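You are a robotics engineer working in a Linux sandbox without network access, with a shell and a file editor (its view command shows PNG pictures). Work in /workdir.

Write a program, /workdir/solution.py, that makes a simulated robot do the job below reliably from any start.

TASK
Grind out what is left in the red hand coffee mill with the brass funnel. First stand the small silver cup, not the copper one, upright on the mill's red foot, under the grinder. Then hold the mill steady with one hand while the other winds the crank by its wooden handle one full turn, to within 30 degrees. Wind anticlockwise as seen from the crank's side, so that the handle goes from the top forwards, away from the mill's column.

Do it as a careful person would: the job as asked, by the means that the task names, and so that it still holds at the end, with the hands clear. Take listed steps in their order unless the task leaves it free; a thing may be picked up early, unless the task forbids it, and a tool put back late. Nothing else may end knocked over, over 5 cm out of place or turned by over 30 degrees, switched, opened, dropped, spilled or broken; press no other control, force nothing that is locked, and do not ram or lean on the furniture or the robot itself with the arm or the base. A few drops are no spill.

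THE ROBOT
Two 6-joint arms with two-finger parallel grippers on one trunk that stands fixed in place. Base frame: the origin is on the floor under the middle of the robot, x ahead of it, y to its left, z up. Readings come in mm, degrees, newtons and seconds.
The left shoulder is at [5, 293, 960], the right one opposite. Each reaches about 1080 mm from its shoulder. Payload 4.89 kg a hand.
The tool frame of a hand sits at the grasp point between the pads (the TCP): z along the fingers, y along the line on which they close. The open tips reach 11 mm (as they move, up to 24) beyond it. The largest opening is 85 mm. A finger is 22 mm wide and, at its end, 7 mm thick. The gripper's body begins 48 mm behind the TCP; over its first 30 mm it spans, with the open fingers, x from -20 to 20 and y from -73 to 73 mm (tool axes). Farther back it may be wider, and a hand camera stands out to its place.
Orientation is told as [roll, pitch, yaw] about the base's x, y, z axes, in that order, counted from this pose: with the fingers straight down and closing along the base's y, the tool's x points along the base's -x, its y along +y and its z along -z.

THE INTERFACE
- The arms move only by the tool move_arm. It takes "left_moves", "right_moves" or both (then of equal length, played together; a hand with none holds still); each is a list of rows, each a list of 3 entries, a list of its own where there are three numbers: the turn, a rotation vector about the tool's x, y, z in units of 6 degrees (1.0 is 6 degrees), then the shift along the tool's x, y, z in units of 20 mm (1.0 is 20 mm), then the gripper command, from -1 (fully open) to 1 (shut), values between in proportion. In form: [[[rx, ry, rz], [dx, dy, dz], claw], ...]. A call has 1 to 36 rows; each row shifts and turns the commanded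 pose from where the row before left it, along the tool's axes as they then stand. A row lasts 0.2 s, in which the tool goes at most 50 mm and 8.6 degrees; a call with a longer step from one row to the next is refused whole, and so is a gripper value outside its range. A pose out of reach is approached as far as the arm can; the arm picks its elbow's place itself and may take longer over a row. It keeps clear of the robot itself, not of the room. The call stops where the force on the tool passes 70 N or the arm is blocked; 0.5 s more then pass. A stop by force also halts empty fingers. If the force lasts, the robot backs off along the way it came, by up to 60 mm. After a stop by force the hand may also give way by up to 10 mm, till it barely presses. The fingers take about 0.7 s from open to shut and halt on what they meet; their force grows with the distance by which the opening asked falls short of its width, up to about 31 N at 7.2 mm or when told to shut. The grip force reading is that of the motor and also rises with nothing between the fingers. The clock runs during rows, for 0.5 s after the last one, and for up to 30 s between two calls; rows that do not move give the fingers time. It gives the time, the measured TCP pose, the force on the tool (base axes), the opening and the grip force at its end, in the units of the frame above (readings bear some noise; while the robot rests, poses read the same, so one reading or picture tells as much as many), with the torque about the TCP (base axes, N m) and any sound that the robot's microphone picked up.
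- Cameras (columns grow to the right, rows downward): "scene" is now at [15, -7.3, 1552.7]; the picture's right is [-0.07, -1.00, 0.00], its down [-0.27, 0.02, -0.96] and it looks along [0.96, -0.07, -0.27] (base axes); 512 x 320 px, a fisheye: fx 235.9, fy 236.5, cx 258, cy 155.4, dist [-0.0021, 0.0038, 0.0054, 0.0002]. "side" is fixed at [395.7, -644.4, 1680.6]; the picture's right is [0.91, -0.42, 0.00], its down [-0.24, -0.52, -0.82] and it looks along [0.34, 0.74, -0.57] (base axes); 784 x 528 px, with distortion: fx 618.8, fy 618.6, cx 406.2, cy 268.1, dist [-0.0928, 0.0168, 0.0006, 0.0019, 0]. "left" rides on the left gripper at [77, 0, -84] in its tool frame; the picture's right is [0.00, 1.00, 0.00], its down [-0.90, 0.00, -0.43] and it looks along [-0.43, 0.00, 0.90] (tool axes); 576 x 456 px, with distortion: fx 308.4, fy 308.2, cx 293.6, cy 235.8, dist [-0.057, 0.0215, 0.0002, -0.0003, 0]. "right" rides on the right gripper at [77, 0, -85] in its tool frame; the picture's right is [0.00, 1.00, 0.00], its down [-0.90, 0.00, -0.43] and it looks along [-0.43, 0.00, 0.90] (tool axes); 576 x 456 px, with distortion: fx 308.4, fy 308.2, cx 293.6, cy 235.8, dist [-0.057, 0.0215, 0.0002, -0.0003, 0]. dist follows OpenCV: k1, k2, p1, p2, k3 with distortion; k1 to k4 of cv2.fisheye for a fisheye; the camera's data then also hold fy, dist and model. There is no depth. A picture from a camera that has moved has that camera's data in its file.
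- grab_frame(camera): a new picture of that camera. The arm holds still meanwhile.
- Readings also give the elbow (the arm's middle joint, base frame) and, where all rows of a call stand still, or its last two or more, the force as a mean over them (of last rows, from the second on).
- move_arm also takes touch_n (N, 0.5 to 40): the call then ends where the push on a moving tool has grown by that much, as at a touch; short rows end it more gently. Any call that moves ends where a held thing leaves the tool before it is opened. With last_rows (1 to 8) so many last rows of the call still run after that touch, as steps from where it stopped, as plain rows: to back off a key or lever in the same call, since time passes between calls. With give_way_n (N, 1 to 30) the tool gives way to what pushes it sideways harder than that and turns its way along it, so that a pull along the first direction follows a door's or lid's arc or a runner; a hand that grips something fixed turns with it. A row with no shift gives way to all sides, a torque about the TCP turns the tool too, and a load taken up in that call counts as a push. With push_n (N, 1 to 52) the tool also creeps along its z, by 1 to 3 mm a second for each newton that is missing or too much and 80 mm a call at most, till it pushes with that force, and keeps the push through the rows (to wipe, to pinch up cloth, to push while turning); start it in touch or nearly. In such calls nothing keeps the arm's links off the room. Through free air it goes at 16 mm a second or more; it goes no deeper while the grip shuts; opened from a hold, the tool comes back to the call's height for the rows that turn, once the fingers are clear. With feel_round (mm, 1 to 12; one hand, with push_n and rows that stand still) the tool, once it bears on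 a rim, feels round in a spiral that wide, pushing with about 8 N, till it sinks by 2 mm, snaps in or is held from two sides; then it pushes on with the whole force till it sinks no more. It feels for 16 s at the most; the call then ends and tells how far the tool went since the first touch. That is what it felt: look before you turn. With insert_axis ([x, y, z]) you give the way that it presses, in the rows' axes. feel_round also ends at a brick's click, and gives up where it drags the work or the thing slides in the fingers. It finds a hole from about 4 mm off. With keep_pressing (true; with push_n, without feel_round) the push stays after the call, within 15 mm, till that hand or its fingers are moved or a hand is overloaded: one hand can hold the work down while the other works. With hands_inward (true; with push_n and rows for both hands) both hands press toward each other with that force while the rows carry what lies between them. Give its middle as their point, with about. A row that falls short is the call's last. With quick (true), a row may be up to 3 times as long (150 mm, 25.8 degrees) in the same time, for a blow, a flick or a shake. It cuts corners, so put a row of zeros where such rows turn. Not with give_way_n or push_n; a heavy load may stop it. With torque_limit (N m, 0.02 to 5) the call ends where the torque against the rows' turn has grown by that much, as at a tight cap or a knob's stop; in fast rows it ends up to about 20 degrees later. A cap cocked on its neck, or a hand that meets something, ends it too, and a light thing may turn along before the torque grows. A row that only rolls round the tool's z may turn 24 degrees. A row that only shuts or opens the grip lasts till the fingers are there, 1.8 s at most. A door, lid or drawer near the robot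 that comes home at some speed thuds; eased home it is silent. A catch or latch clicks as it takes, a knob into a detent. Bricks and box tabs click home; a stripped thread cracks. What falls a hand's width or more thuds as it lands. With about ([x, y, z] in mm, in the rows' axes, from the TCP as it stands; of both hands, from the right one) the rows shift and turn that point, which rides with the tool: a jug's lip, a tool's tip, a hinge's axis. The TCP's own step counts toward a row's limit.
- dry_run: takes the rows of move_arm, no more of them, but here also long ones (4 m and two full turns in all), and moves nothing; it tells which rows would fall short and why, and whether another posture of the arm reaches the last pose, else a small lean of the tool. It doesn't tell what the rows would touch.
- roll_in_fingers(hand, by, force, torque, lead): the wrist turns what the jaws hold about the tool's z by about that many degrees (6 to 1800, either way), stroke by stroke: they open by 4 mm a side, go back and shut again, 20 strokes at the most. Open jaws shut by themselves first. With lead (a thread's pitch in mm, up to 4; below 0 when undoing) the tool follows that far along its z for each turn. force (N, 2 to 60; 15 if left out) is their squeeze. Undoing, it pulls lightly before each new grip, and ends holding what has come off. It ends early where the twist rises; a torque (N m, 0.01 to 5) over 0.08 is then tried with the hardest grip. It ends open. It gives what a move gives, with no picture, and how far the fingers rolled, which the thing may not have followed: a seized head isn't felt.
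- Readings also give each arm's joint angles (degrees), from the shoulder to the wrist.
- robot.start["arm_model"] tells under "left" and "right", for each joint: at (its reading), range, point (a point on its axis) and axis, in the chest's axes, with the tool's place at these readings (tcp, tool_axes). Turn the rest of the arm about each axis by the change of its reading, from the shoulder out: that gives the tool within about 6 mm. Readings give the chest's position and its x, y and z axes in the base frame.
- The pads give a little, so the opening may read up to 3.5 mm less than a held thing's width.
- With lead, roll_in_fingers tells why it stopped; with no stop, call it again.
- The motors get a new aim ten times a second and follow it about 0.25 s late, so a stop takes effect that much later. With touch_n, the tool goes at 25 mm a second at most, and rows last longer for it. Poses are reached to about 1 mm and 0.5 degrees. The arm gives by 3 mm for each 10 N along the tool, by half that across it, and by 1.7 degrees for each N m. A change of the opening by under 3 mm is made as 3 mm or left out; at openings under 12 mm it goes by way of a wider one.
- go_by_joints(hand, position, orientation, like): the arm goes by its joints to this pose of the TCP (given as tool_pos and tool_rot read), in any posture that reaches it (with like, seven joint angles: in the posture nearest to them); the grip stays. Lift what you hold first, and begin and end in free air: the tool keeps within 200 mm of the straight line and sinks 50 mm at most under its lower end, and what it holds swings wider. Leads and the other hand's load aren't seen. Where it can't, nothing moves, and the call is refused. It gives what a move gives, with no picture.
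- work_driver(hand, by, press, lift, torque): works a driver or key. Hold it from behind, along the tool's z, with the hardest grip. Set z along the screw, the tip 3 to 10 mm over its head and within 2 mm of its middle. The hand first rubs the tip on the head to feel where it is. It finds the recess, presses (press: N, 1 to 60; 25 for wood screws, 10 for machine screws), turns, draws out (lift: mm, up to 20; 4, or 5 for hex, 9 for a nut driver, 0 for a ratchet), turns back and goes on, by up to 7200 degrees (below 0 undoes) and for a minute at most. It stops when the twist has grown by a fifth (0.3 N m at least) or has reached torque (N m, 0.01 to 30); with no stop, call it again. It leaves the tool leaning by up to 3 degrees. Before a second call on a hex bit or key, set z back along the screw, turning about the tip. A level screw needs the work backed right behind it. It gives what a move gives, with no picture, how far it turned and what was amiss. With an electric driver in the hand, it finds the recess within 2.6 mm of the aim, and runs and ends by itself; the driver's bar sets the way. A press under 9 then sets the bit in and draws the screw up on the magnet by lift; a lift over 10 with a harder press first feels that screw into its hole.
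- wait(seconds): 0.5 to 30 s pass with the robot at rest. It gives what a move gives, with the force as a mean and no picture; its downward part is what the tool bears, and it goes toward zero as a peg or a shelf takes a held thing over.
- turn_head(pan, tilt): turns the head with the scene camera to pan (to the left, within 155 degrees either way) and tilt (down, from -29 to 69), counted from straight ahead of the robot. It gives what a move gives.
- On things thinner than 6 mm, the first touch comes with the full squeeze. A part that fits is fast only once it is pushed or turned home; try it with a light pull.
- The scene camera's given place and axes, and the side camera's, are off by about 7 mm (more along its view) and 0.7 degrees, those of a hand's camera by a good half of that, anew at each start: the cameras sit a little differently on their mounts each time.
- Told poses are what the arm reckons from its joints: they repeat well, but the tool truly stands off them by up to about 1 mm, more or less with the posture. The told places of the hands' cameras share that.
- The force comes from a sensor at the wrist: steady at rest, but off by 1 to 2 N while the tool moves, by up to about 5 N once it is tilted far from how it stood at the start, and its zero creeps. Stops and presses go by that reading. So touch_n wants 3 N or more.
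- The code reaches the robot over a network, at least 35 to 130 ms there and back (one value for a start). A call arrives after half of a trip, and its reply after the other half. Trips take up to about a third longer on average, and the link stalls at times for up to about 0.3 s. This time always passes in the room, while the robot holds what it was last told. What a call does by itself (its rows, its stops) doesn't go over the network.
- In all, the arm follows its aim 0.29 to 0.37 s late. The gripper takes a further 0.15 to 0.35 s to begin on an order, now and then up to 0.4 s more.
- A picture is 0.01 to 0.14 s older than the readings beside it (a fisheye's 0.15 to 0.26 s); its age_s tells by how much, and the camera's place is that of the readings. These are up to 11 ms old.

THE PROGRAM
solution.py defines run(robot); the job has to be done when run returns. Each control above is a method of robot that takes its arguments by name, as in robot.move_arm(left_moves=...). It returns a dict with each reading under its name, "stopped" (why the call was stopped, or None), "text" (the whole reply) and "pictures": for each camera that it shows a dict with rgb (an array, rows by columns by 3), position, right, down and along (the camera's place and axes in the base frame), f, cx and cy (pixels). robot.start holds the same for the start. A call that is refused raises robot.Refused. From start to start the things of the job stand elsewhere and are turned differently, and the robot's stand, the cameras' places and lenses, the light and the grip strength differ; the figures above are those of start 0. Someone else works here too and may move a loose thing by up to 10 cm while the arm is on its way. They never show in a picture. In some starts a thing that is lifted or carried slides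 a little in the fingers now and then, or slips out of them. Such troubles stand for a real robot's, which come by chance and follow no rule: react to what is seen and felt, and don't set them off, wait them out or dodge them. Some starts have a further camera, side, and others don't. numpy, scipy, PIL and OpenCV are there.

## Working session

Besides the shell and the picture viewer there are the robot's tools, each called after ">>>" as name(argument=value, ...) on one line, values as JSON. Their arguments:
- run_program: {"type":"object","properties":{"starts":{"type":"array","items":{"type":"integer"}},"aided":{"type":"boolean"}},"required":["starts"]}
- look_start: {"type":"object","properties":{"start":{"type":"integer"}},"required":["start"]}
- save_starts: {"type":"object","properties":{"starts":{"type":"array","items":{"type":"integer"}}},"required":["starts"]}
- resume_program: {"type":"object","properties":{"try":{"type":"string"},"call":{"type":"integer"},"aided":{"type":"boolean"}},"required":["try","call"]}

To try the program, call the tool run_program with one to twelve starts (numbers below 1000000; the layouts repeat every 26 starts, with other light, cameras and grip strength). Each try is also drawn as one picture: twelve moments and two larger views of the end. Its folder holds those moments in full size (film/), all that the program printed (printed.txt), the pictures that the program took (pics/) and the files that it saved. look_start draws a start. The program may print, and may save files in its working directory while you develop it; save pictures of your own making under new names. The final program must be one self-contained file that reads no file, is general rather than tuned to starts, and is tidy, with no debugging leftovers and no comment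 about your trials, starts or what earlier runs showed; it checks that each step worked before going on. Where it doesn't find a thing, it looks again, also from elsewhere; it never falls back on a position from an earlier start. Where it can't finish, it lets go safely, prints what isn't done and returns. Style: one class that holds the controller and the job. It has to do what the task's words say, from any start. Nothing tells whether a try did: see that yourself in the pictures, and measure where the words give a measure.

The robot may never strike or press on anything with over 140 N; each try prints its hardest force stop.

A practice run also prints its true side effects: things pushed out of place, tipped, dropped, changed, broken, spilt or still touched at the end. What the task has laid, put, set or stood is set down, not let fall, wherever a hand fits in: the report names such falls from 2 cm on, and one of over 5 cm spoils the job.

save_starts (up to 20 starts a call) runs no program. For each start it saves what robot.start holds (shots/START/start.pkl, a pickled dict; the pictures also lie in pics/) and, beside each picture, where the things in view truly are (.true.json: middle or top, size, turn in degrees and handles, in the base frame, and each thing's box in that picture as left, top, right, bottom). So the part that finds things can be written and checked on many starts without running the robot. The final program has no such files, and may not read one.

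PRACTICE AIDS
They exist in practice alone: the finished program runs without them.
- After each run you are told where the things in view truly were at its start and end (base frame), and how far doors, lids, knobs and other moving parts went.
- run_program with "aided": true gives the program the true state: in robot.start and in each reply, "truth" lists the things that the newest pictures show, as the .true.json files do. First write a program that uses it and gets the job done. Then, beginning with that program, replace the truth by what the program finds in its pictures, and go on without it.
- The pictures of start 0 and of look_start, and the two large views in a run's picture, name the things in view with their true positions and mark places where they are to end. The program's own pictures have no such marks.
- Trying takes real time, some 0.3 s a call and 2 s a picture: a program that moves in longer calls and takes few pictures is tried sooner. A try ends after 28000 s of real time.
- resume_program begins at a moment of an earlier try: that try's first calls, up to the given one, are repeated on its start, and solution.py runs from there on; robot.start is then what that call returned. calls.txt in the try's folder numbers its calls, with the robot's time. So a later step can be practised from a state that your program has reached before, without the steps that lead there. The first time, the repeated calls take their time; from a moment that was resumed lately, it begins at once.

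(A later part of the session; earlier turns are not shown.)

```bash
cd /workdir && cat src/4_see.py src/5_plans.py
```

```text
    def counter_plane(self, cell):
        depth, aside = np.meshgrid(*(np.arange(a, b, cell) for a, b in zip(MAP_FROM[:2], MAP_TO[:2])), indexing="ij")
        return self.corner + np.stack([depth, aside, 0 * depth], -1) @ self.counter_axes.T

    def camera_posture(self, hand, lens, target, roll):
        """Joint angles that put a hand's camera at a place, with a target in the clear part of its picture."""
        sight = target - lens
        axes = pointing(bearing(sight), np.degrees(np.arctan2(-sight[..., 2], length(sight[..., :2]))), roll)
        axes = axes @ turn("y", 12.0)
        return inverse(hand, lens - axes @ LENS_PLACE, axes)

    def find_counter(self, view):
        """Set up the worktop's frame at its edge before the mill, from a head picture; returns the mill's rough place."""
        spot = spot_mill(view)
        edge = spot is not None and spot_edge(view, spot)
        if not edge:
            return None
        inward, distance = edge
        self.counter_axes = turn("z", inward)
        self.corner = spot + (distance - spot @ heading(inward)) * heading(inward)
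        return spot

    def look_round(self):
        """Turn the head until it finds the mill on the worktop; returns its rough place."""
        for pan in (None, 0, -50, 50, -95):
            if pan is not None:
                self.park(*HANDS)
                self.now = self.robot.turn_head(pan=pan, tilt=35)
            spot = self.find_counter(self.look("scene"))
            if spot is not None:
                self.now = self.robot.turn_head(pan=float(bearing(spot)), tilt=35)
                return spot
        raise Trouble("the mill is not in sight")

    def survey(self):
        """Pictures of the worktop round the mill from many places before its edge."""
        views, stations = [], {hand: [] for hand in HANDS}
        for wanted, aside, aim, roll, high in SURVEY:
            lenses = [(-back, aside * share, 480 + 50 * high)
                      for share in (self.spread, 1, 0.8) for back in np.arange(160 - 90 * high, 260, 30)]
            target = self.corner + self.counter_axes @ (aim[0], aim[1] * self.spread, 0)
            options = [(hand, self.camera_posture(hand, self.corner + self.counter_axes @ lens, target, roll))
                       for hand in (wanted, OTHER[wanted]) for lens in lenses]
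            for hand, joints in options:
                if self.slack(hand, joints, other=(PARKED, OPEN)) > 10:
                    stations[hand].append(joints)
                    break
        self.park(*HANDS)
        views.append(self.look("scene"))
        for hand in HANDS:
            for joints in stations[hand]:
                self.travel(hand, joints)
                views.append(self.look(hand))
            self.park(hand)
        return views

    def calibrate(self, views):
        """Measure the cameras' mounting errors and the worktop's hue; returns the corrected views."""
        for reach in (16, 5):
            errors = mounting_errors(views, self.counter_plane(2.0)[50:], reach)
            if errors is None:
                raise Trouble("the worktop's pattern could not be matched between pictures")
            self.mounts.update(errors)
            views = [remounted(view, self.mounts[view["camera"]]) for view in views]
        self.find_counter(views[0])
        spots = self.counter_plane(20.0)[7:25]
        shown = [(view["camera"], sample(hues(view), project(view, spots))[sample(view["seen"], project(view, spots)) > 0.9])
                 for view in views]
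        for camera in self.mounts:
            self.stone[camera] = np.median(np.vstack([hue for name, hue in shown if name == camera or camera not in errors]), 0)
        return views

    def settle_edge(self, bares):
        """Move the worktop's frame to where its pattern begins; returns the maps of bare stone in the new frame."""
        shares = np.any(bares, 0).mean(1)
        cells = np.argmax(shares > 0.4 * shares[:100].max()) + int(MAP_FROM[0] / 2)
        self.corner = self.corner + 2.0 * cells * self.counter_axes[:, 0]
        return np.roll(bares, -cells, 1)

    def map_clutter(self, views, bares):
        """Map what else stands on the worktop: the space over its hidden parts that no sight of a bare part crosses.

        A thing with a small footprint is taken to be neither tall nor to overhang it by much.
        """
        ground, heights = self.counter_plane(CELL), np.arange(0, MAP_TO[2], CELL)
        flat, spots = self.on_counter(ground)[..., :2], ground[:, :, None] + heights[:, None] * UP
        offset = spots - self.cup
        mills = [self.mill] if self.home is None else [self.mill, self.home]
        free = np.any([mill_distance(self.in_mill(spots, mill), self.crank) < 30 for mill in mills], 0)
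        free |= outside(length(offset[..., :2]) - CUP_RADIUS, offset[..., 2] - CUP_HEIGHT) < 25
        free[flat[..., 0] < 25] = free[..., heights > TALLEST] = True
        for view, bare in zip(views, bares):
            lens, bare = self.on_counter(view["position"]), bare.astype(np.float32)
            for level, height in enumerate(heights[heights < lens[2] - 40]):
                hits = lens[:2] + (flat - lens[:2]) * lens[2] / (lens[2] - height)
                free[..., level] |= sample(bare, ((hits - MAP_FROM[:2]) / 2)[..., ::-1]) > 0.5
        footprints = grow(~grow(free[..., 0], 1), 1)
        stoutness, possible = ndimage.distance_transform_edt(footprints), np.zeros_like(free)
        for radius in range(1, 7):
            possible |= grow(stoutness >= radius, radius + min(radius, 3))[..., None] & (heights < 8 * CELL * radius)
        labels, _ = ndimage.label(~free & possible)
        standing = np.isin(labels, labels[..., 0][footprints]) & (labels > 0)
        self.clutter = (ndimage.distance_transform_edt(~standing) * CELL - CELL / 2).astype(np.float32)

    def take_stock(self):
        """Survey the worktop: where the mill, its crank and the cup are, and what else stands about."""
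        near = self.look_round() if self.mill is None else self.mill
        views = self.survey()
        if not self.stone:
            views = self.calibrate(views)
        mill, fit = fit_mill(views, search_mill(views, near, 120), self.crank)
        if fit < 0.45:
            raise Trouble("the mill's outline was not recognised")
        self.mill = mill
        crank = find_crank(views, mill, self.stone, self.crank)
        self.note('seen', mill, fit, crank)
        if crank is not None and abs(crank - self.crank) > 8:
            self.crank = crank
        bares = self.settle_edge(bare_worktop(views[1:], self.counter_plane(2.0), self.stone))
        self.cup = self.find_cup(views, np.any(bares, 0))
        self.map_clutter(views[1:], bares)

    def find_cup(self, views, bare):
        """Where the silver cup stands: on the mill's foot, or on the worktop with bare stone round it."""
        ground = self.counter_plane(2.0)
        views = [without(view, mill_solids(self.mill, self.crank)[2:]) for view in views]
        from_mill = mill_distance(self.in_mill(ground), None)
        plane = ground + (FOOT_TOP + RIM_HEIGHT) * UP
        scores = rim_scores(views, plane, self.stone) * (from_mill < -5)
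        self.note('on foot', scores.max())
        if scores.max() < 0.16:
            radius = length(np.stack(np.meshgrid(*[np.arange(-64, 65, 2.0)] * 2), -1))
            halo = (radius > 46) & (radius < 64)
            open_ground = bare | (self.on_counter(ground)[..., 0] < 35) | (from_mill < 10)
            alone = ramp(cv2.filter2D(open_ground.astype(np.float32), -1, halo / halo.sum()), 0.25, 0.6)
            plane = ground + RIM_HEIGHT * UP
            scores = rim_scores(views, plane, self.stone) * alone * (from_mill > -5)
            self.note('on worktop', scores.max(), scores[length(plane - best_point(plane, scores)) > 40].max())
            if scores.max() < 0.3:
                self.cup, self.spread = None, 2.4 - self.spread
                raise Trouble("the silver cup is not in sight")
        return best_point(plane, scores) - RIM_HEIGHT * UP

    def look_for_cup(self, hand):
        """Make sure with a hand's camera that the cup stands where it should, and correct its place sideways."""
        self.grip(hand, OPEN)
        view, span = self.look(hand), np.arange(-170, 171, 2.0)
        plane = level_grid(span, span) * [1, 1, 0] + self.cup + RIM_HEIGHT * UP
        scores, off = rim_scores([view], plane, self.stone), length((plane - self.cup)[..., :2])
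        self.note('cup', scores[off < 16].max(), scores[off < 115].max(), best_point(plane, scores * (off < 16)) - self.cup)
        if scores[off < 16].max() < max(0.2, 0.8 * scores[off < (70 if self.cup_on_foot() else 115)].max()):
            raise Trouble("the cup is not where it should be")
        across = heading(bearing(self.cup - view["position"]) + 90)
        self.cup = self.cup + (best_point(plane, scores * (off < 16)) - self.cup) @ across * across

    def look_for_mill(self, hand):
        """Make sure with a hand's camera and the head's that the mill stands where it did."""
        pose, fit = fit_mill([self.look(hand), self.look("scene")], self.mill, self.crank, self.cup)
        self.note('mill', (pose - self.mill).round(1), round(fit, 2))
        if fit < 0.35 or length((pose - self.mill) * [1, 1, 2]) > 16:
            raise Trouble("the mill is not where it was")

    # ---- Planning

    def from_mill(self, place, axes, mill=None):
        """A tool pose given in the mill's frame, in the base frame."""
        mill = self.mill if mill is None else mill
        return placed(place, mill), turn("z", mill[..., 2]) @ axes

    def line_slack(self, hand, places, axes, width, **options):
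        """The least slack on straight lines through places (the last axis but one), for any array of tool axes."""
        shares = np.array([0, 0.33, 0.67, 1])[:, None, None]
        points = places[..., None, :-1, :] + shares * np.diff(places, axis=-2)[..., None, :, :]
        joints = inverse(hand, points, axes[..., None, None, :, :])
        return self.slack(hand, joints, width, **options).min((-1, -2))

    def cup_grip(self, cup, azimuth, pitch):
        """The tool's pose when it holds a cup whose base is at a place."""
        return cup + 36 * UP - 3 * heading(azimuth), pointing(azimuth, pitch)

    def cup_way(self, cup, azimuth, pitch):
        """Where the tool looks at a cup, is low before it and grips it."""
        place, axes = self.cup_grip(cup, azimuth, pitch)
        ahead = heading(azimuth)
        return np.stack([place - 65 * ahead + 70 * UP, place - 45 * ahead, place], -2), axes

    def push_way(self, cup, azimuth, pitch):
        """Where the fingertips start and end to push the cup from a place on the foot to under the spout."""
        reach = 31.5 + 22 * np.cos(np.radians(pitch)) + 9 * np.sin(np.radians(pitch))
        behind, height = reach * heading(azimuth), (25 + 22 * np.sin(np.radians(pitch))) * UP
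        ends = np.broadcast_arrays(cup - behind - 22 * heading(azimuth), self.spot() - behind)
        return np.stack(ends, -2) + height, pointing(azimuth, pitch)

    def pinch_way(self, azimuth, pitch, side):
        """Where the tool starts, pinches the cup's wall at one side, lets it go under the spout and ends."""
        axes = pointing(azimuth, pitch)
        wall = side * (CUP_RADIUS - 1.5) * heading(azimuth + 90) + (CUP_HEIGHT + 1) * UP - 9 * axes[..., 2]
        clear = wall - 40 * axes[..., 2]
        return np.stack([self.cup + clear, self.cup + wall, self.spot() + wall, self.spot() + clear], -2), axes

    def spot(self):
        """Where the cup is to stand."""
        return placed(FOOT_TOP * UP, self.mill)

    def carried(self, states):
        """Where the cup's base is at states (x, y, azimuth) of its way: just over the worktop or the mill's foot."""
        ground = states * [1, 1, 0] + WORKTOP * UP
        near_foot = 1 - ramp(mill_distance(self.in_mill(ground), 0.0), 50, 80)
        return ground + (CARRY + FOOT_TOP * near_foot[:, None]) * UP

    def carry_slack(self, hand, states, pitch):
        """The slack of the arm and of the cup in it, which is never to be off the worktop."""
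        cups = self.carried(states)
        joints = inverse(hand, *self.cup_grip(cups, states[:, 2], pitch))
        wall = cups[:, None] + upright([(ring(CUP_RADIUS, 10), 25), (ring(CUP_RADIUS, 10), CUP_HEIGHT)])
        gaps = np.minimum(self.room_distance(wall), mill_distance(self.in_mill(wall), self.crank)).min(1) - 6
        inside = self.on_counter(cups)[:, 0] - 20
        return np.minimum.reduce([self.slack(hand, joints, 77, other=(PARKED, OPEN), cup=False), gaps, inside])

    def cup_plans(self):
        """Ways to bring the cup onto the foot, best first: hand, pitch, the two azimuths and where it is set down."""
        azimuths, shared, plans = np.arange(-180.0, 180, 10), dict(other=(PARKED, OPEN), cup=False), []
        for hand, pitch in itertools.product(HANDS, (36.0, 45.0, 55.0, 65.0)):
            picks = self.line_slack(hand, *self.cup_way(self.cup, azimuths, pitch), OPEN, **shared)
            for short in (36.0, 46.0, 56.0):
                stands = self.spot() - short * heading(azimuths)
                sets = np.minimum.reduce([
                    self.line_slack(hand, *self.cup_way(stands, azimuths, pitch), OPEN, **shared),
                    self.line_slack(hand, *self.push_way(stands, azimuths, pitch), PUSH_OPENING, **shared),
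                    self.carry_slack(hand, np.column_stack([stands[:, :2], azimuths]), pitch)])
                for i, j in itertools.product(np.flatnonzero(picks > 0), np.flatnonzero(sets > 0)):
                    cost = (200 / (picks[i] + 6) + 200 / (sets[j] + 6) + abs(wrap(azimuths[i] - azimuths[j])) / 20
                            + abs(pitch - 45) / 5 + short / 5)
                    plans.append((cost, hand, pitch, azimuths[i], azimuths[j], stands[j]))
        return [plan[1:] for plan in sorted(plans, key=lambda plan: plan[0])]

    def carry_route(self, hand, pitch, pick, put, stand):
        start, goal = np.array([*self.cup[:2], pick]), np.array([*stand[:2], pick + wrap(put - pick)])
        way = route(start, goal, lambda states: self.carry_slack(hand, states, pitch), np.array([1, 1, 3.0]), 110)
        if way is None:
            return None
        return np.vstack([between(a, b, int(length(b - a) / 5) + 2)[:-1] for a, b in zip(way, way[1:])] + [goal])

    def plan_cup(self):
        plans = self.cup_plans()
        for plan in plans[:3] + plans[3::max(1, len(plans) // 12)]:
            if self.carry_route(*plan) is not None:
                return plan
        raise Trouble("no hand can bring the cup to the mill")

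    def plan_centring(self):
        """A hand, its opening and its way to bring the cup from a place on the foot to under the spout; or None."""
        azimuth, azimuths, options = bearing(self.spot() - self.cup), np.arange(-180.0, 180, 10), []
        shared = dict(other=(PARKED, OPEN), cup=False)
        for hand in HANDS:
            for pitch in (30.0, 36.0, 45.0, 55.0, 65.0):
                way, axes = self.push_way(self.cup, azimuth, pitch)
                slack = self.line_slack(hand, way, axes, PUSH_OPENING, **shared)
                merit = min(slack, 8) + 20 - abs(pitch - 45) / 5 - length(self.pose(hand)[0] - way[0]) / 200
                options += [(merit, hand, PUSH_OPENING, way, axes)] * bool(slack > -1)
            for pitch, side in itertools.product((20.0, 24.0, 28.0, 34.0), (1, -1)):
                ways, axes = self.pinch_way(azimuths, pitch, side)
                slacks = self.line_slack(hand, ways, axes, PINCH_OPENING, **shared)
                best = slacks.argmax()
                options += [(slacks[best], hand, PINCH_OPENING, ways[best], axes[best])] * bool(slacks[best] > -3)
        return max(options, key=lambda option: option[0])[1:] if options else None

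    def hold_options(self, hand, mill):
        """The holds that a hand can take on the mill and keep while the crank goes round, best first and all unlike."""
        options = []
        all_holds = holds()
        for opening, width in {hold[2:4] for hold in all_holds}:
            alike = [hold for hold in all_holds if hold[2:4] == (opening, width)]
            places, axes = self.from_mill(*(np.array([hold[i] for hold in alike]) for i in (0, 1)), mill)
            joints = inverse(hand, places, axes)
            way = np.stack([places - DRAW_BACK * axes[..., 2], places], -2)
            shared = dict(other=False, mill=mill, cup=False)
            slack = np.minimum(self.line_slack(hand, way, axes, opening, **shared),
                               self.slack(hand, joints, width, crank=None, touch=True, **shared))
            options += [(hold[4] + 100 / (gap + 5), hold, posture) for hold, posture, gap in zip(alike, joints, slack) if gap > 0]
        chosen = []
        for option in sorted(options, key=lambda option: option[0]):
            if all(length(option[2] - other[2]) > 0.5 for other in chosen):
                chosen.append(option)
        return chosen[:16]

    def winding_grid(self, hand, mill):
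        """Every grip on the handle at every notch that the crank has still to pass: joints and slack of the arm."""
        wound = np.linspace(self.crank, 360, max(int(np.ceil((360 - self.crank) / NOTCH)), 1) + 1)
        states = np.stack(np.meshgrid(wound, np.arange(0, 360, NOTCH), np.arange(-90, 91, NOTCH), indexing="ij"), -1)
        states[..., 1] += states[..., 0] - self.crank
        places, axes = self.from_mill(*handle_grip(*np.moveaxis(states, -1, 0)), mill)
        joints = inverse(hand, places, axes)
        able = ((joints > JOINT_LOW) & (joints < JOINT_HIGH)).all(-1)
        slack = np.full((3, *able.shape), -1.0)
        shared = dict(other=False, crank=states[able][:, 0], mill=mill, cup=False)
        slack[0][able] = self.slack(hand, joints[able], HANDLE_WIDTH, handle=False, **shared)
        slack[1][able] = self.slack(hand, joints[able], REGRIP, handle=False, **shared)
        drawn_back = inverse(hand, places[able] - DRAW_BACK * axes[able][..., 2], axes[able])
        slack[2][able] = self.slack(hand, drawn_back, REGRIP, **shared)
        return states, joints, slack

    def plan_winding(self, hand, grid, holder):
        """The cheapest strokes and regrips that wind the crank past the other arm: their cost and the steps.

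        Each step is (kind, state), of kind 0 with the handle gripped, 1 with the fingers open round it, 2 clear of it.
        """
        states, joints, slack = grid
        useful = slack[0] > 0
        gaps = np.full(useful.shape, -1.0)
        gaps[useful] = ball_gap(*arm_balls(hand, joints[useful], REGRIP), *arm_balls(OTHER[hand], *holder)) - 22
        slack = np.minimum(slack, gaps)
        tolls = np.where(slack > 0, 8 / (np.maximum(slack, 0) + 4), np.inf)
        nodes = np.arange(slack.size).reshape(slack.shape)
        hubs = slack.size + np.indices(useful.shape)[0]
        friction = 0.4 * np.sin(np.radians(states[..., 1] - states[..., 0])) ** 2 + abs(states[..., 2]) / 90
        links = [(nodes[0], nodes[1], 2 + tolls[0] + tolls[1]), (nodes[1], nodes[0], 2 + tolls[0] + tolls[1]),
                 (nodes[1], hubs, 8 + tolls[1] + tolls[2]), (hubs, nodes[1], 8 + tolls[1] + tolls[2])]
        for kind, axis, shift in ((0, 0, 1), (1, 1, 1), (1, 1, -1), (1, 2, 1), (1, 2, -1)):
            after = [np.roll(array, -shift, axis) for array in (nodes[kind], tolls[kind], joints, states)]
            cost = tolls[kind] + after[1] + (0.3 if kind else friction)
            cost[(abs(after[2] - joints).max(-1) > 0.7) | (after[3][..., 0] < states[..., 0])] = np.inf
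            links.append((nodes[kind], after[0], cost))
        start, end, cost = (np.concatenate([link[i].ravel() for link in links]) for i in range(3))
        usable, count = np.isfinite(cost), slack.size + len(states)
        graph = sparse.csr_matrix((cost[usable], (start[usable], end[usable])), (count, count))
        costs, before = csgraph.dijkstra(graph, indices=slack.size, return_predecessors=True)
        steps, node = [], count - 1
        while node >= 0:
            kind, index = divmod(node, useful.size)
            steps.insert(0, (kind, states.reshape(-1, 3)[index]) if kind < 2 else (2, None))
            node = before[node]
        return costs[-1], steps

    def plan_grinding(self, mill):
        """The best pair of a hold and a winding, as (cost, holding hand, hold, steps), or None."""
        best = None
        for holder in HANDS:
            options = self.hold_options(holder, mill)
            grid = options and self.winding_grid(OTHER[holder], mill)
            for cost, hold, joints in options:
                if best is None or cost + 40 < best[0]:
                    effort, steps = self.plan_winding(OTHER[holder], grid, (joints, hold[3]))
                    if cost + effort < (np.inf if best is None else best[0]):
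                        best = cost + effort, holder, hold, steps
        return best

    def mill_slack(self, mills):
        """By how much the mill clears the things round it and keeps on the worktop, in each of some poses."""
        bounds = placed(np.vstack([MILL_BOUNDS, cranked(HANDLE[::5], self.crank)]), mills[:, None])
        depth = self.on_counter(placed(np.zeros(3), mills))[:, 0]
        return np.minimum(self.room_distance(bounds).min(1) - 14, depth - LEAST_DEPTH + 5)

    def drag_slack(self, hand, grip, mills):
        joints = inverse(hand, *self.from_mill(*grip[:2], mills))
        arm = self.slack(hand, joints, grip[3], other=(PARKED, OPEN), mill=mills[:, None], touch=True, cup=False)
        return np.minimum(arm, self.mill_slack(mills))

    def plan_drag(self, goal):
        """A hand, its grip and the legs of a way on which it drags the mill to a goal; or None."""
        ends = np.array([self.mill, [*goal[:2], self.mill[2] + wrap(goal[2] - self.mill[2])]])
        plans = []
        for hand, grip in itertools.product(HANDS, drag_grips()):
            place, axes, opening, _, pivot = grip
            way = np.array([place - DRAW_BACK * axes[:, 2], place])
            if all(self.line_slack(hand, *self.from_mill(way, axes, end), opening, other=(PARKED, OPEN), mill=end, cup=False) > 0
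                   for end in ends):
                legs = drag_route(ends, pivot, lambda mills: self.drag_slack(hand, grip, mills))
                if legs is not None:
                    plans.append((length(np.diff([self.mill, *np.vstack(legs)], axis=0) * DRAG_WEIGHTS).sum(), hand, grip, legs))
        return min(plans, key=lambda plan: plan[0], default=None)

    def rough_room(self, winder, mills):
        """For many poses of the mill, the room that the winding hand has at worst, if the other one reaches a hold."""
        def reached(hand, places, axes, poses):
            joints = inverse(hand, *self.from_mill(places, axes, poses))
            return joints, ((joints > JOINT_LOW) & (joints < JOINT_HIGH)).all(-1)

        places, axes = (np.array([hold[i] for hold in holds()[::3]]) for i in (0, 1))
        room = np.where(reached(OTHER[winder], places, axes, mills[:, None])[1].sum(1) > 3, 40.0, -1.0)
        rolls, tilts = np.meshgrid(np.arange(0, 360, 30.0), [-60, -30, -15, 0, 15, 30, 60])
        for wound in (0, 270, 180, 90):
            poses = mills[room > 0]
            joints, able = reached(winder, *handle_grip(wound, rolls.ravel(), tilts.ravel()), poses[:, None])
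            slack = np.full(able.shape, -1.0)
            slack[able] = self.slack(winder, joints[able], REGRIP, other=False, crank=wound, handle=False, cup=False,
                                     mill=poses[np.nonzero(able)[0], None])
            room[room > 0] = np.minimum(room[room > 0], np.sort(slack, 1)[:, -4:].mean(1))
        return room

    def plan_workplace(self):
        """A drag that takes the mill to a place nearby where the hands can grind."""
        spots = np.stack(np.meshgrid(LEAST_DEPTH + np.array([0, 20, 50, 90, 140]), np.arange(-150, 451, 25.0), 0), -1)
        spots = (self.corner + spots.reshape(-1, 3) @ self.counter_axes.T) * [1, 1, 0]
        mills = (spots[:, None] + (self.mill[2] + np.arange(-75, 76, 15.0))[:, None] * UP).reshape(-1, 3)
        mills = mills[self.mill_slack(mills) > 0]
        room = np.maximum(*(self.rough_room(winder, mills) for winder in HANDS))
        mills, room = mills[room > 0], room[room > 0]
        shifts = mills - self.mill
        tolls = (length(shifts * DRAG_WEIGHTS) + abs(shifts @ heading(self.mill[2]))) / 5 + 1500 / (room + 3)
        options = []
        for goal in mills[np.argsort(tolls)[:14]]:
            grinding = self.plan_grinding(goal)
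            drag = grinding and self.plan_drag(goal)
            self.note(self.on_counter(goal)[:2].round(), wrap(goal[2] - self.mill[2]).round(), grinding and round(grinding[0]), drag and round(drag[0]))
            if drag:
                options.append((grinding[0] + drag[0] / 4 + 600 / self.on_counter(goal)[0], drag))
        if options:
            return min(options, key=lambda option: option[0])[1]
        raise Trouble("the two hands cannot reach the mill and its crank together")
```

```bash
cd /workdir && cat src/6_act.py dev/d2.py dev/ed.py dev/sum.sh; cat dev/t20.py; cat dev/lib.py
```

```text
    # ---- The cup

    def cup_on_foot(self):
        return self.cup[2] > WORKTOP + FOOT_TOP / 2

    def cup_in_place(self):
        return self.cup is not None and self.cup_on_foot() and length(self.cup - self.spot()) < self.leeway

    def fetch_cup(self):
        """Pick the cup up, carry it low over the worktop and stand it on the near part of the foot."""
        hand, pitch, pick, put, stand = self.plan_cup()
        self.park(OTHER[hand])
        self.grip(hand, OPEN)
        way, axes = self.cup_way(self.cup, pick, pitch)
        self.travel(hand, inverse(hand, way[0], axes))
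        self.look_for_cup(hand)
        states = self.carry_route(hand, pitch, pick, put, stand)
        if states is None:
            raise Trouble("there is no free way for the cup")
        way, axes = self.cup_way(self.cup, pick, pitch)
        self.reach(hand, way[1:], axes, 5)
        if not 70 < self.grip(hand, 66.0) < 83:
            raise Trouble("the cup is not between the fingers")
        try:
            if not self.move(hand, zip(*self.cup_grip(self.carried(states), states[:, 2], pitch)), touch_n=4.5):
                raise Trouble("the cup slipped or caught on its way")
        finally:
            self.set_down(hand, pitch)
        self.cup = stand
        self.look_for_cup(hand)

    def set_down(self, hand, pitch):
        """Lower the cup, if it is held, until it stands; then draw the open hand back."""
        place, axes = self.pose(hand)
        if self.width(hand) > 70:
            self.move(hand, [(place * [1, 1, 0] + (WORKTOP + 30) * UP, axes)], step=2, touch_n=4)
        way, _ = self.cup_way(place, bearing(axes[:, 2]), pitch)
        self.way_out[hand] = OPEN, np.diff(way[::-1], axis=0)
        self.release(hand)

    def centre_cup(self, hand, opening, way, axes):
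        """Slide the cup along the foot until it is under the spout, pushed by two fingertips or drawn by its wall."""
        self.park(OTHER[hand])
        self.grip(hand, opening)
        self.travel(hand, inverse(hand, way[0], axes))
        self.reach(hand, way[1:2], axes, 7)
        if opening == PINCH_OPENING:
            self.grip(hand, 0.0)
            self.move(hand, [(way[2], axes)], step=3, touch_n=8)
        self.cup = self.spot()
        self.release(hand)
        self.grip(hand, OPEN)
        for pitch in (45.0, 36.0, 55.0):
            way, look = self.cup_way(self.cup - 46 * heading(bearing(axes[:, 2])), bearing(axes[:, 2]), pitch)
            if self.slack(hand, inverse(hand, way[0], look)) > 0:
                self.travel(hand, inverse(hand, way[0], look))
                return self.look_for_cup(hand)
        raise Trouble("the cup has to be looked at from farther off")

    def place_cup(self):
        for _ in range(4):
            if self.cup_in_place():
                return
            plan = self.cup_on_foot() and self.plan_centring()
            if plan:
                self.centre_cup(*plan)
            elif self.cup_on_foot() and length(self.cup - self.spot()) < 20:
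                self.leeway = 22.0
            else:
                self.fetch_cup()
        raise Trouble("the cup is not under the grinder")

    # ---- The mill

    def approach(self, hand, place, axes, opening):
        """Bring open fingers round a part of the mill, at the end straight along the tool."""
        self.grip(hand, opening)
        self.travel(hand, inverse(hand, place - DRAW_BACK * axes[:, 2], axes))
        self.look_for_mill(hand)
        self.reach(hand, [place], axes, 8)

    def clamp(self, hand, width):
        """Shut the fingers on a part of the mill and let the hand settle where it neither pushes nor pulls."""
        self.grip(hand, 0.0)
        for _ in range(3):
            if length(self.pose(hand)[0] - self.aim[hand][0]) > 1:
                self.move(hand, [self.pose(hand)], loaded=True)
        self.check_hold(hand, width)

    def check_hold(self, hand, width):
        if abs(self.width(hand) - width) > 4.5:
            raise Trouble(f"the {hand} hand has no hold on the mill")

    def drag_mill(self, plan):
        """Slide the mill over the worktop, with the cup riding on its foot."""
        if plan is None:
            raise Trouble("no hand can slide the mill")
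        _, hand, (place, axes, opening, width, _), legs = plan
        self.park(OTHER[hand])
        self.approach(hand, *self.from_mill(place, axes), opening)
        self.clamp(hand, width)
        self.home = self.mill if self.home is None else self.home
        for mills in np.split(np.vstack(legs), 2 * len(legs)):
            moved = self.move(hand, zip(*self.from_mill(place, axes, mills)), step=5, swing=2, loaded=True)
            self.mill = mills[-1]
            self.cup = self.spot()
            self.way_out[hand] = opening, [-DRAW_BACK * self.pose(hand)[1][:, 2]]
            self.note('      want', self.mill)
            if not moved or length(self.force(hand)[:2]) > 40:
                raise Trouble("the mill caught on something")
            self.check_hold(hand, width)
        self.release(hand)

    def stroke(self, hand, states, held):
        """Turn the crank through some states with its handle gripped, giving way wherever the crank does not go."""
        self.clamp(hand, HANDLE_WIDTH)
        shift = np.zeros(3)
        for start, end in zip(states, states[1:]):
            poses = [self.from_mill(*handle_grip(*state)) for state in between(start, end, 4)[1:]]
            moved = self.move(hand, [(place + shift, axes) for place, axes in poses], loaded=True)
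            place, axes = self.pose(hand)
            self.way_out[hand] = REGRIP, [-DRAW_BACK * axes[:, 2]]
            _, y, z = self.in_mill(place + 6 * axes[:, 2])
            self.crank += wrap(np.degrees(np.arctan2(-y, z - AXLE)) - self.crank)
            if not moved:
                raise Trouble("the crank stuck or its handle slipped")
            self.check_hold(hand, HANDLE_WIDTH)
            self.check_hold(OTHER[hand], held)
            forwards = turn("z", self.mill[2]) @ turn("x", self.crank) @ [0, -1, 0]
            strain = place - self.aim[hand][0]
            shift += 0.5 * (strain - (strain @ forwards) * forwards)

    def grind(self, plan):
        """Hold the mill with one hand and wind what is left of the turn with the other."""
        self.note(plan)
        _, holder, (place, axes, opening, width, _), steps = plan
        winder = OTHER[holder]
        self.park(winder)
        self.approach(holder, *self.from_mill(place, axes), opening)
        self.clamp(holder, width)
        for kind, group in itertools.groupby(steps, key=lambda step: step[0]):
            states = [state for _, state in group]
            if kind == 0:
                self.stroke(winder, states, width)
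            elif kind == 1:
                poses = [self.from_mill(*handle_grip(*state)) for state in states]
                if self.way_out[winder] is None:
                    self.approach(winder, *poses[0], REGRIP)
                self.grip(winder, REGRIP)
                moved = len(poses) == 1 or self.move(winder, poses[1:], touch_n=12)
                self.way_out[winder] = REGRIP, [-DRAW_BACK * self.pose(winder)[1][:, 2]]
                if not moved:
                    raise Trouble("the open hand met something at the handle")
            else:
                self.release(winder)
        self.release(holder)

    # ---- The job

    def wound(self):
        return abs(self.crank - 360) < 15

    def at_home(self):
        return self.home is None or length((self.mill - self.home)[:2]) < 20 and abs(wrap(self.mill[2] - self.home[2])) < 12

    def left_to_do(self):
        steps = {"the silver cup does not stand under the grinder": self.cup_in_place(),
                 "the crank has not been wound one full turn": self.wound(),
                 "the mill is not back in its place": self.at_home()}
        return [text for text, done in steps.items() if not done]

    def next_steps(self):
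        """Do as much of the job as can be done on the strength of one survey."""
        self.place_cup()
        if not self.wound():
            plan = self.plan_grinding(self.mill)
            if plan is None:
                self.drag_mill(self.plan_workplace())
            else:
                self.grind(plan)
        elif not self.at_home():
            self.drag_mill(self.plan_drag(self.home))

    def work(self):
        """Survey and do what is left, round after round, until a survey shows the job done."""
        for _ in range(ROUNDS):
            try:
                self.take_stock()
                if not self.left_to_do():
                    return
                self.next_steps()
            except (Trouble, self.robot.Refused) as trouble:
                print(trouble)
                self.note('TROUBLE', trouble)
                for hand in HANDS:
                    self.release(hand)
        print("Not done:", "; ".join(self.left_to_do()))

import pickle, time, traceback
def tell(plan):
    if plan is None: return 'NONE'
    c,h,hold,steps=plan; z=hold[1][:,2]
    t=f"{c:.0f} {h} hold {hold[0].round()} az{bearing(z):.0f} p{np.degrees(np.arcsin(-z[2])):.0f} w{hold[3]} |"
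    for k,g in itertools.groupby(steps,key=lambda s:s[0]):
        g=list(g)
        if k==0: t+=f" {g[0][1][0]:.0f}-{g[-1][1][0]:.0f}(psi{wrap(g[0][1][1]-g[0][1][0]):.0f} b{g[0][1][2]:.0f})"
        if k==2: t+=' *'
    return t
class Dev(MillJob):
    log = None
    def __init__(self, robot):
        np.set_printoptions(suppress=True, linewidth=200, precision=1)
        super().__init__(robot); self.log = open('log.txt', 'w'); self.kept = []; self.maps = []
    def note(self, *a):
        print('%.1f' % self.now['time'], *[tell(x) if isinstance(x, tuple) and len(x) == 4 and isinstance(x[1], str) and isinstance(x[3], list) else x for x in a], file=self.log, flush=True)
    def state(self, what, hand):
        n = self.now
        self.note('   ', what, hand, self.pose(hand)[0], 'F', self.force(hand), 'T', n[hand + '_torque'], 'w', n[hand + '_width'], n[hand + '_grasp_force'], '| F', self.force(OTHER[hand]), 'w', n[OTHER[hand] + '_width'], (n['stopped'] or '')[:90], self.truth())
    def truth(self):
        T = {t['name']: t for t in self.now.get('truth') or []}; out = ''
        if 'grounds cup' in T: t = T['grounds cup']; out += f" CUP {t['centre']} {t['yaw']} {t['tilt']}"
        if 'coffee mill' in T: t = T['coffee mill']; out += f" MILL {t['centre']} {t['yaw']} {t['tilt']}"
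        if 'coffee mill crank' in T: out += f" CR {T['coffee mill crank']['now']}"
        return out
    def move(self, hand, poses, *a, **k):
        poses = list(poses); r = super().move(hand, poses, *a, **k)
        if k.get('step') != 45 or not r: self.state('move err %s' % (self.pose(hand)[0] - poses[-1][0]), hand)
        return r
    def grip(self, hand, opening):
        r = super().grip(hand, opening); self.state('grip %.0f' % opening, hand); return r
    def look(self, camera):
        v = super().look(camera); self.note('look', len(self.kept), camera)
        self.kept.append(dict(v, seen=(v['seen'] * 255).astype(np.uint8), mill=self.mill, cup=self.cup, crank=self.crank)); return v
    def map_clutter(self, *a):
        super().map_clutter(*a); self.maps.append((self.corner, self.counter_axes, self.clutter.astype(np.float16), self.mill, self.cup)); self.note('stock', self.mill, self.cup, self.crank, self.corner, bearing(self.counter_axes[:, 0]))
    def save(self):
        pickle.dump(dict(views=self.kept, **{k: getattr(self, k) for k in ('corner', 'counter_axes', 'clutter', 'mill', 'cup', 'mounts', 'stone', 'crank', 'maps')}), open('state.pkl', 'wb'))
for _n in 'take_stock fetch_cup centre_cup grind approach release stroke park plan_cup drag_mill'.split():
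    def _w(f):
        def g(self, *a, **k):
            (f.__name__ in ('park', 'release')) or self.note('>', f.__name__, *[x for x in a if isinstance(x, str)]); r = f(self, *a, **k)
            if f.__name__.startswith('plan'): self.note(r)
            return r
        return g
    if hasattr(MillJob, _n): setattr(Dev, _n, _w(getattr(MillJob, _n)))
def run(robot):
    job = Dev(robot)
    try: job.work()
    except Exception: job.note(traceback.format_exc()); print(traceback.format_exc()[-300:])
    job.note('end'); job.save()
def edit(p,pairs):
    p='/workdir/src/'+p if '/' not in p else p
    s=open(p).read()
    for a,b in pairs:
        if isinstance(a,tuple):
            i=s.index(a[0]); j=s.index(a[1],i) if a[1] else len(s); s=s[:i]+b+s[j:]
        else:
            assert s.count(a)==1,(p,a,s.count(a)); s=s.replace(a,b)
    open(p,'w').write(s)
for d in runs/$1*; do echo "== $d"; grep -v '^[0-9.]*  \|look\|> ' $d/log.txt | sed -E 's/np.float(32|64)//g; s/array//g; s/ +/ /g' | cut -c1-${2:-170}; done
exec(open('/workdir/dev/lib.py').read())
def show_drag(J,d):
    if d is None: print('NO DRAG'); return
    c,hand,grip,legs=d; z=grip[1][:,2]
    print('\n  ->',round(c),hand,grip[0],f"az{bearing(z):.0f} p{np.degrees(np.arcsin(-z[2])):.0f}",[ (*J.on_counter(m)[:2].round().astype(int).tolist(),round(wrap(m[2]-bearing(J.counter_axes[:,0])))) for m in [J.mill]+[l[-1] for l in legs]])
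for s in map(int,sys.argv[1:]):
  J=mapped(s); J.cup=J.spot(); t=time.time(); print('==',s)
  try:
    d=J.plan_workplace(); show_drag(J,d); print('%.0fs'%(time.time()-t))
    home=J.mill; J.mill=d[3][-1][-1]; J.cup=J.spot(); print(tell(J.plan_grinding(J.mill))); show_drag(J,J.plan_drag(home))
  except Trouble as e: print(e,'%.0fs'%(time.time()-t))
import sys,time,pickle,glob; sys.path.insert(0,'/workdir/dev'); sys.path.insert(0,'/workdir')
from vis import load, truth
from mont import mont
open('/tmp/all.py','w').write(_src:=''.join(open(_f).read() for _f in sorted(glob.glob('/workdir/src/*.py'))))
exec(compile(_src,'/tmp/all.py','exec'))
np.set_printoptions(suppress=True,linewidth=200)
def survey(s):
    d=pickle.load(open(f'/workdir/data/s{s}.pkl','rb'))
    for v in d['views']: v['seen']=v['seen'].astype(np.float32)/255
    return d
def plane_of(d,step=2.,deep=(0,640)):
    D,A=np.meshgrid(np.arange(*deep,step),np.arange(-650,850,step),indexing='ij')
    return d['corner']+np.stack([D,A,0*D],-1)@d['axes'].T
def g8(x,lo=0,hi=1): return (np.dstack([ramp(np.asarray(x,float),lo,hi)]*3)*255).astype(np.uint8)
def calibrated(s):
    d=survey(s); e=pickle.load(open('/workdir/data/mounts.pkl','rb'))[s]
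    d['views']=[remounted(v,e[v['camera']]) for v in d['views']]; return d
def stones(d):
    return {c:np.median(np.vstack([sample(hues(v),project(v,plane_of(d,20,(30,400)))) [sample(v['seen'],project(v,plane_of(d,20,(30,400))))>.9] for v in d['views'] if v['camera']==c]),0) for c in {v['camera'] for v in d['views']}}
class FakeRobot:
    class Refused(Exception): pass
    def __init__(s):
        s.start={}
        for h in HANDS:
            a=forward(h,PARKED); s.start[h+'_tool_pos']=a['place']; s.start[h+'_tool_rot']=Rotation.from_matrix(a['axes']@TOOL_DOWN).as_euler('xyz',degrees=True); s.start[h+'_width']=85.
def offline(s):
    d=calibrated(s); J=MillJob(FakeRobot()); J.corner=d['corner']; J.counter_axes=d['axes']; J.stone=stones(d)
    T,C=truth(s); J.mill=T; J.cup=np.array([*C,915.]); return J,d
def map_picture(J):
    occ=J.clutter<0; H=np.where(occ.any(-1),occ.shape[-1]-occ[...,::-1].argmax(-1),0)*CELL
    im=cv2.applyColorMap((H/450*255).astype(np.uint8),cv2.COLORMAP_JET)[...,::-1].copy(); im[H==0]=200; im[(H>0)&~occ[...,0]]//=2
    im=cv2.resize(im,None,fx=3,fy=3,interpolation=cv2.INTER_NEAREST)
    px=lambda P: np.round(((J.on_counter(P)-MAP_FROM)[:,1::-1]/CELL+.5)*3).astype(np.int32)
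    for so in mill_solids(J.mill,0)+[CUP+J.cup]: cv2.polylines(im,[cv2.convexHull(px(so))],True,(0,0,0))
    return im[::-1,::-1]
def mapped(s,_c={}):
    if not _c: _c.update(pickle.load(open('/workdir/data/maps.pkl','rb')))
    J=MillJob(FakeRobot()); J.corner,J.counter_axes,J.clutter,J.mill,J.cup=_c[s]; return J
def tell(plan):
    if plan is None: return 'NONE'
    c,h,hold,steps=plan; z=hold[1][:,2]
    t=f"{c:.0f} {h} hold {hold[0].round()} az{bearing(z):.0f} p{np.degrees(np.arcsin(-z[2])):.0f} w{hold[3]} |"
    for k,g in itertools.groupby(steps,key=lambda s:s[0]):
        g=list(g)
        if k==0: t+=f" {g[0][1][0]:.0f}-{g[-1][1][0]:.0f}(ψ{wrap(g[0][1][1]-g[0][1][0]):.0f} β{g[0][1][2]:.0f})"
        if k==2: t+=' *'
    return t
def tried(run):
    d=pickle.load(open(glob.glob(f'/workdir/runs/{run}/state.pkl')[0],'rb'))
    for v in d['views']: v['seen']=v['seen'].astype(np.float32)/255
    J=MillJob(FakeRobot())
    for k in d:
        if k!='views': setattr(J,k,d[k])
    return J,[remounted(v,J.mounts[v['camera']]) for v in d['views']]
def overlay(v,solids,zoom=1,around=None,size=150):
    im=cv2.resize(v['rgb'],None,fx=zoom,fy=zoom,interpolation=cv2.INTER_CUBIC)
    for so in solids: cv2.polylines(im,[cv2.convexHull(np.round(((project(v,so)+.5)*zoom-.5)*16).clip(-2e5,2e5).astype(np.int32))],True,(0,255,0),1,cv2.LINE_AA,4)
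    if around is not None:
        c=(project(v,around)*zoom).astype(int); im=np.pad(im,((size*2,)*2,(size*2,)*2,(0,0)))[c[1]+size:c[1]+3*size,c[0]+size:c[0]+3*size]
    return im
MillJob.note=lambda self,*a: print(*[round(float(x),2) if isinstance(x,(float,np.floating)) else x for x in a],end=' | ')
def surveys(V):
    """the surveys in a try's views"""
    out=[]
    for i,v in enumerate(V):
        if v['camera']=='scene' and len(V)>i+7 and all(w['camera']!='scene' for w in V[i+1:i+7]):
            cams=[w['camera'] for w in V[i+1:i+11]]; n=len(cams)
            for k in range(1,len(cams)):
                if cams[k]=='scene' or (cams[k]=='left' and cams[k-1]=='right'): n=k; break
            out.append(V[i:i+1+n])
    return out
```

```bash
cd /workdir && cat src/*.py dev/d2.py > solution.py && python -c "import solution" && time python dev/t20.py 9 0 15 4 5 2>&1 | cut -c1-1500
```

```text
== 9
the two hands cannot reach the mill and its crank together 0s
== 0
[100.  -0.] -45.0 90 427 | [70.  0.] -45.0 88 443 | [70. 25.] -30.0 96 291 | [100.  -0.] -60.0 83 398 | [50.  0.] -45.0 88 536 | [100.  25.] -45.0 86 332 | [70.  0.] -60.0 83 619 | [50. 25.] -30.0 94 377 | [50.  0.] -60.0 83 554 | [70. 25.] -45.0 85 431 | [100. -25.] -60.0 83 503 | [70.  0.] -30.0 106 385 | [50.  0.] -30.0 99 453 | [100.  25.] -60.0 83 397 | 
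  -> 332 left [  0. -24. 142.] az90 p12 [(120, 0, -91), (57, -3, -91), (95, 117, -151), (100, 25, -136)]
31s
86 left hold [-38. -40. 274.] az135 p78 w6 | * 0-120(ψ-135 β15) 120-240(ψ-180 β45) 240-360(ψ120 β15) *

  -> 332 left [  0. -24. 142.] az90 p12 [(100, 25, -136), (95, 117, -151), (57, -3, -91), (120, 0, -91)]
== 15
[140.  -0.] -60.0 None None | [190. -25.] -60.0 242 379 | [190.  -0.] -60.0 None None | [140.  25.] -60.0 None None | [100.   0.] -45.0 189 401 | [100.  25.] -60.0 None None | [100. -25.] -30.0 126 406 | [70. 50.] -45.0 None None | [140.  -0.] -75.0 None None | [70.  0.] -30.0 139 450 | [140. -25.] -60.0 236 473 | [190. -25.] -75.0 None None | [190.  -0.] -75.0 None None | [140. -50.] -45.0 144 388 | 
  -> 406 left [  0. -24. 142.] az90 p22 [(165, -1, -117), (50, 26, -117), (132, 96, -162), (133, -9, -162), (100, -25, -147)]
13s
126 left hold [-48.  27. 274.] az0 p90 w6 | * 0-45(ψ-135 β15) 45-105(ψ-150 β30) 105-150(ψ-165 β45) 150-210(ψ150 β45) 210-270(ψ105 β30) 270-315(ψ30 β15) 315-360(ψ-30 β15) *

  -> 406 left [  0. -24. 142.] az90 p22 [(100, -25, -147), (133, -9, -162), (132, 96, -162), (50, 26, -117), (165, -1, -117)]
== 4
[ 70. 150.] -15.0 82 497 | [ 70. 125.] -15.0 82 528 | [100. 200.] 0.0 86 480 | [100. 225.] 0.0 85 461 | [100. 175.] 0.0 90 445 | [ 70. 175.] -15.0 80 521 | [ 50. 125.] -15.0 81 534 | [100. 250.] 0.0 83 444 | [ 50. 150.] -15.0 80 496 | [ 70. 200.] -15.0 79 475 | [100. 150.] 0.0 105 476 | [ 70. 200.] 0.0 79 504 | [ 70. 100.] -15.0 83 490 | [ 50. 175.] -15.0 78 535 | 
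  -> 444 right [ 17.  80. 100.] az180 p22 [(271, 18, 171), (305, 71, -159), (133, 295, -159), (100, 250, 171)]
10s
83 right hold [  0.  83. 168.] az-90 p25 w60 | * 0-120(ψ-120 β15) 120-240(ψ-180 β30) 240-300(ψ135 β15) 300-360(ψ135 β0) *

  -> 444 right [ 17.  80. 100.] az180 p22 [(100, 250, 171), (133, 295, -159), (305, 71, -159), (271, 18, 171)]
== 5
[ 50. 275.] 30.0 89 588 | [ 50. 300.] 30.0 85 628 | [ 50. 250.] 30.0 121 578 | [ 50. 350.] 45.0 86 640 | [ 70. 350.] 45.0 90 613 | [ 70. 325.] 45.0 106 612 | [ 50. 325.] 45.0 98 600 | [ 70. 300.] 45.0 147 590 | [ 50. 300.] 45.0 121 597 | [ 50. 325.] 30.0 87 587 | [ 50. 350.] 30.0 87 604 | [ 70. 275.] 45.0 None None | [ 50. 275.] 45.0 164 559 | 
  -> 587 right [ 17.  80. 100.] az180 p22 [(199, 6, 116), (228, -5, 176), (245, 45, -169), (123, 318, -169), (50, 325, 146)]
45s
87 right hold [  0.  83. 168.] az-90 p25 w60 | * 0-60(ψ-135 β15) 60-165(ψ-150 β30) 165-255(ψ165 β30) 255-300(ψ150 β15) 300-360(ψ150 β0) *

  -> 587 right [ 17.  80. 100.] az180 p22 [(50, 325, 146), (123, 318, -169), (245, 45, -169), (228, -5, 176), (199, 6, 116)]
real	1m47.399s
user	1m41.823s
sys	0m5.710s
```

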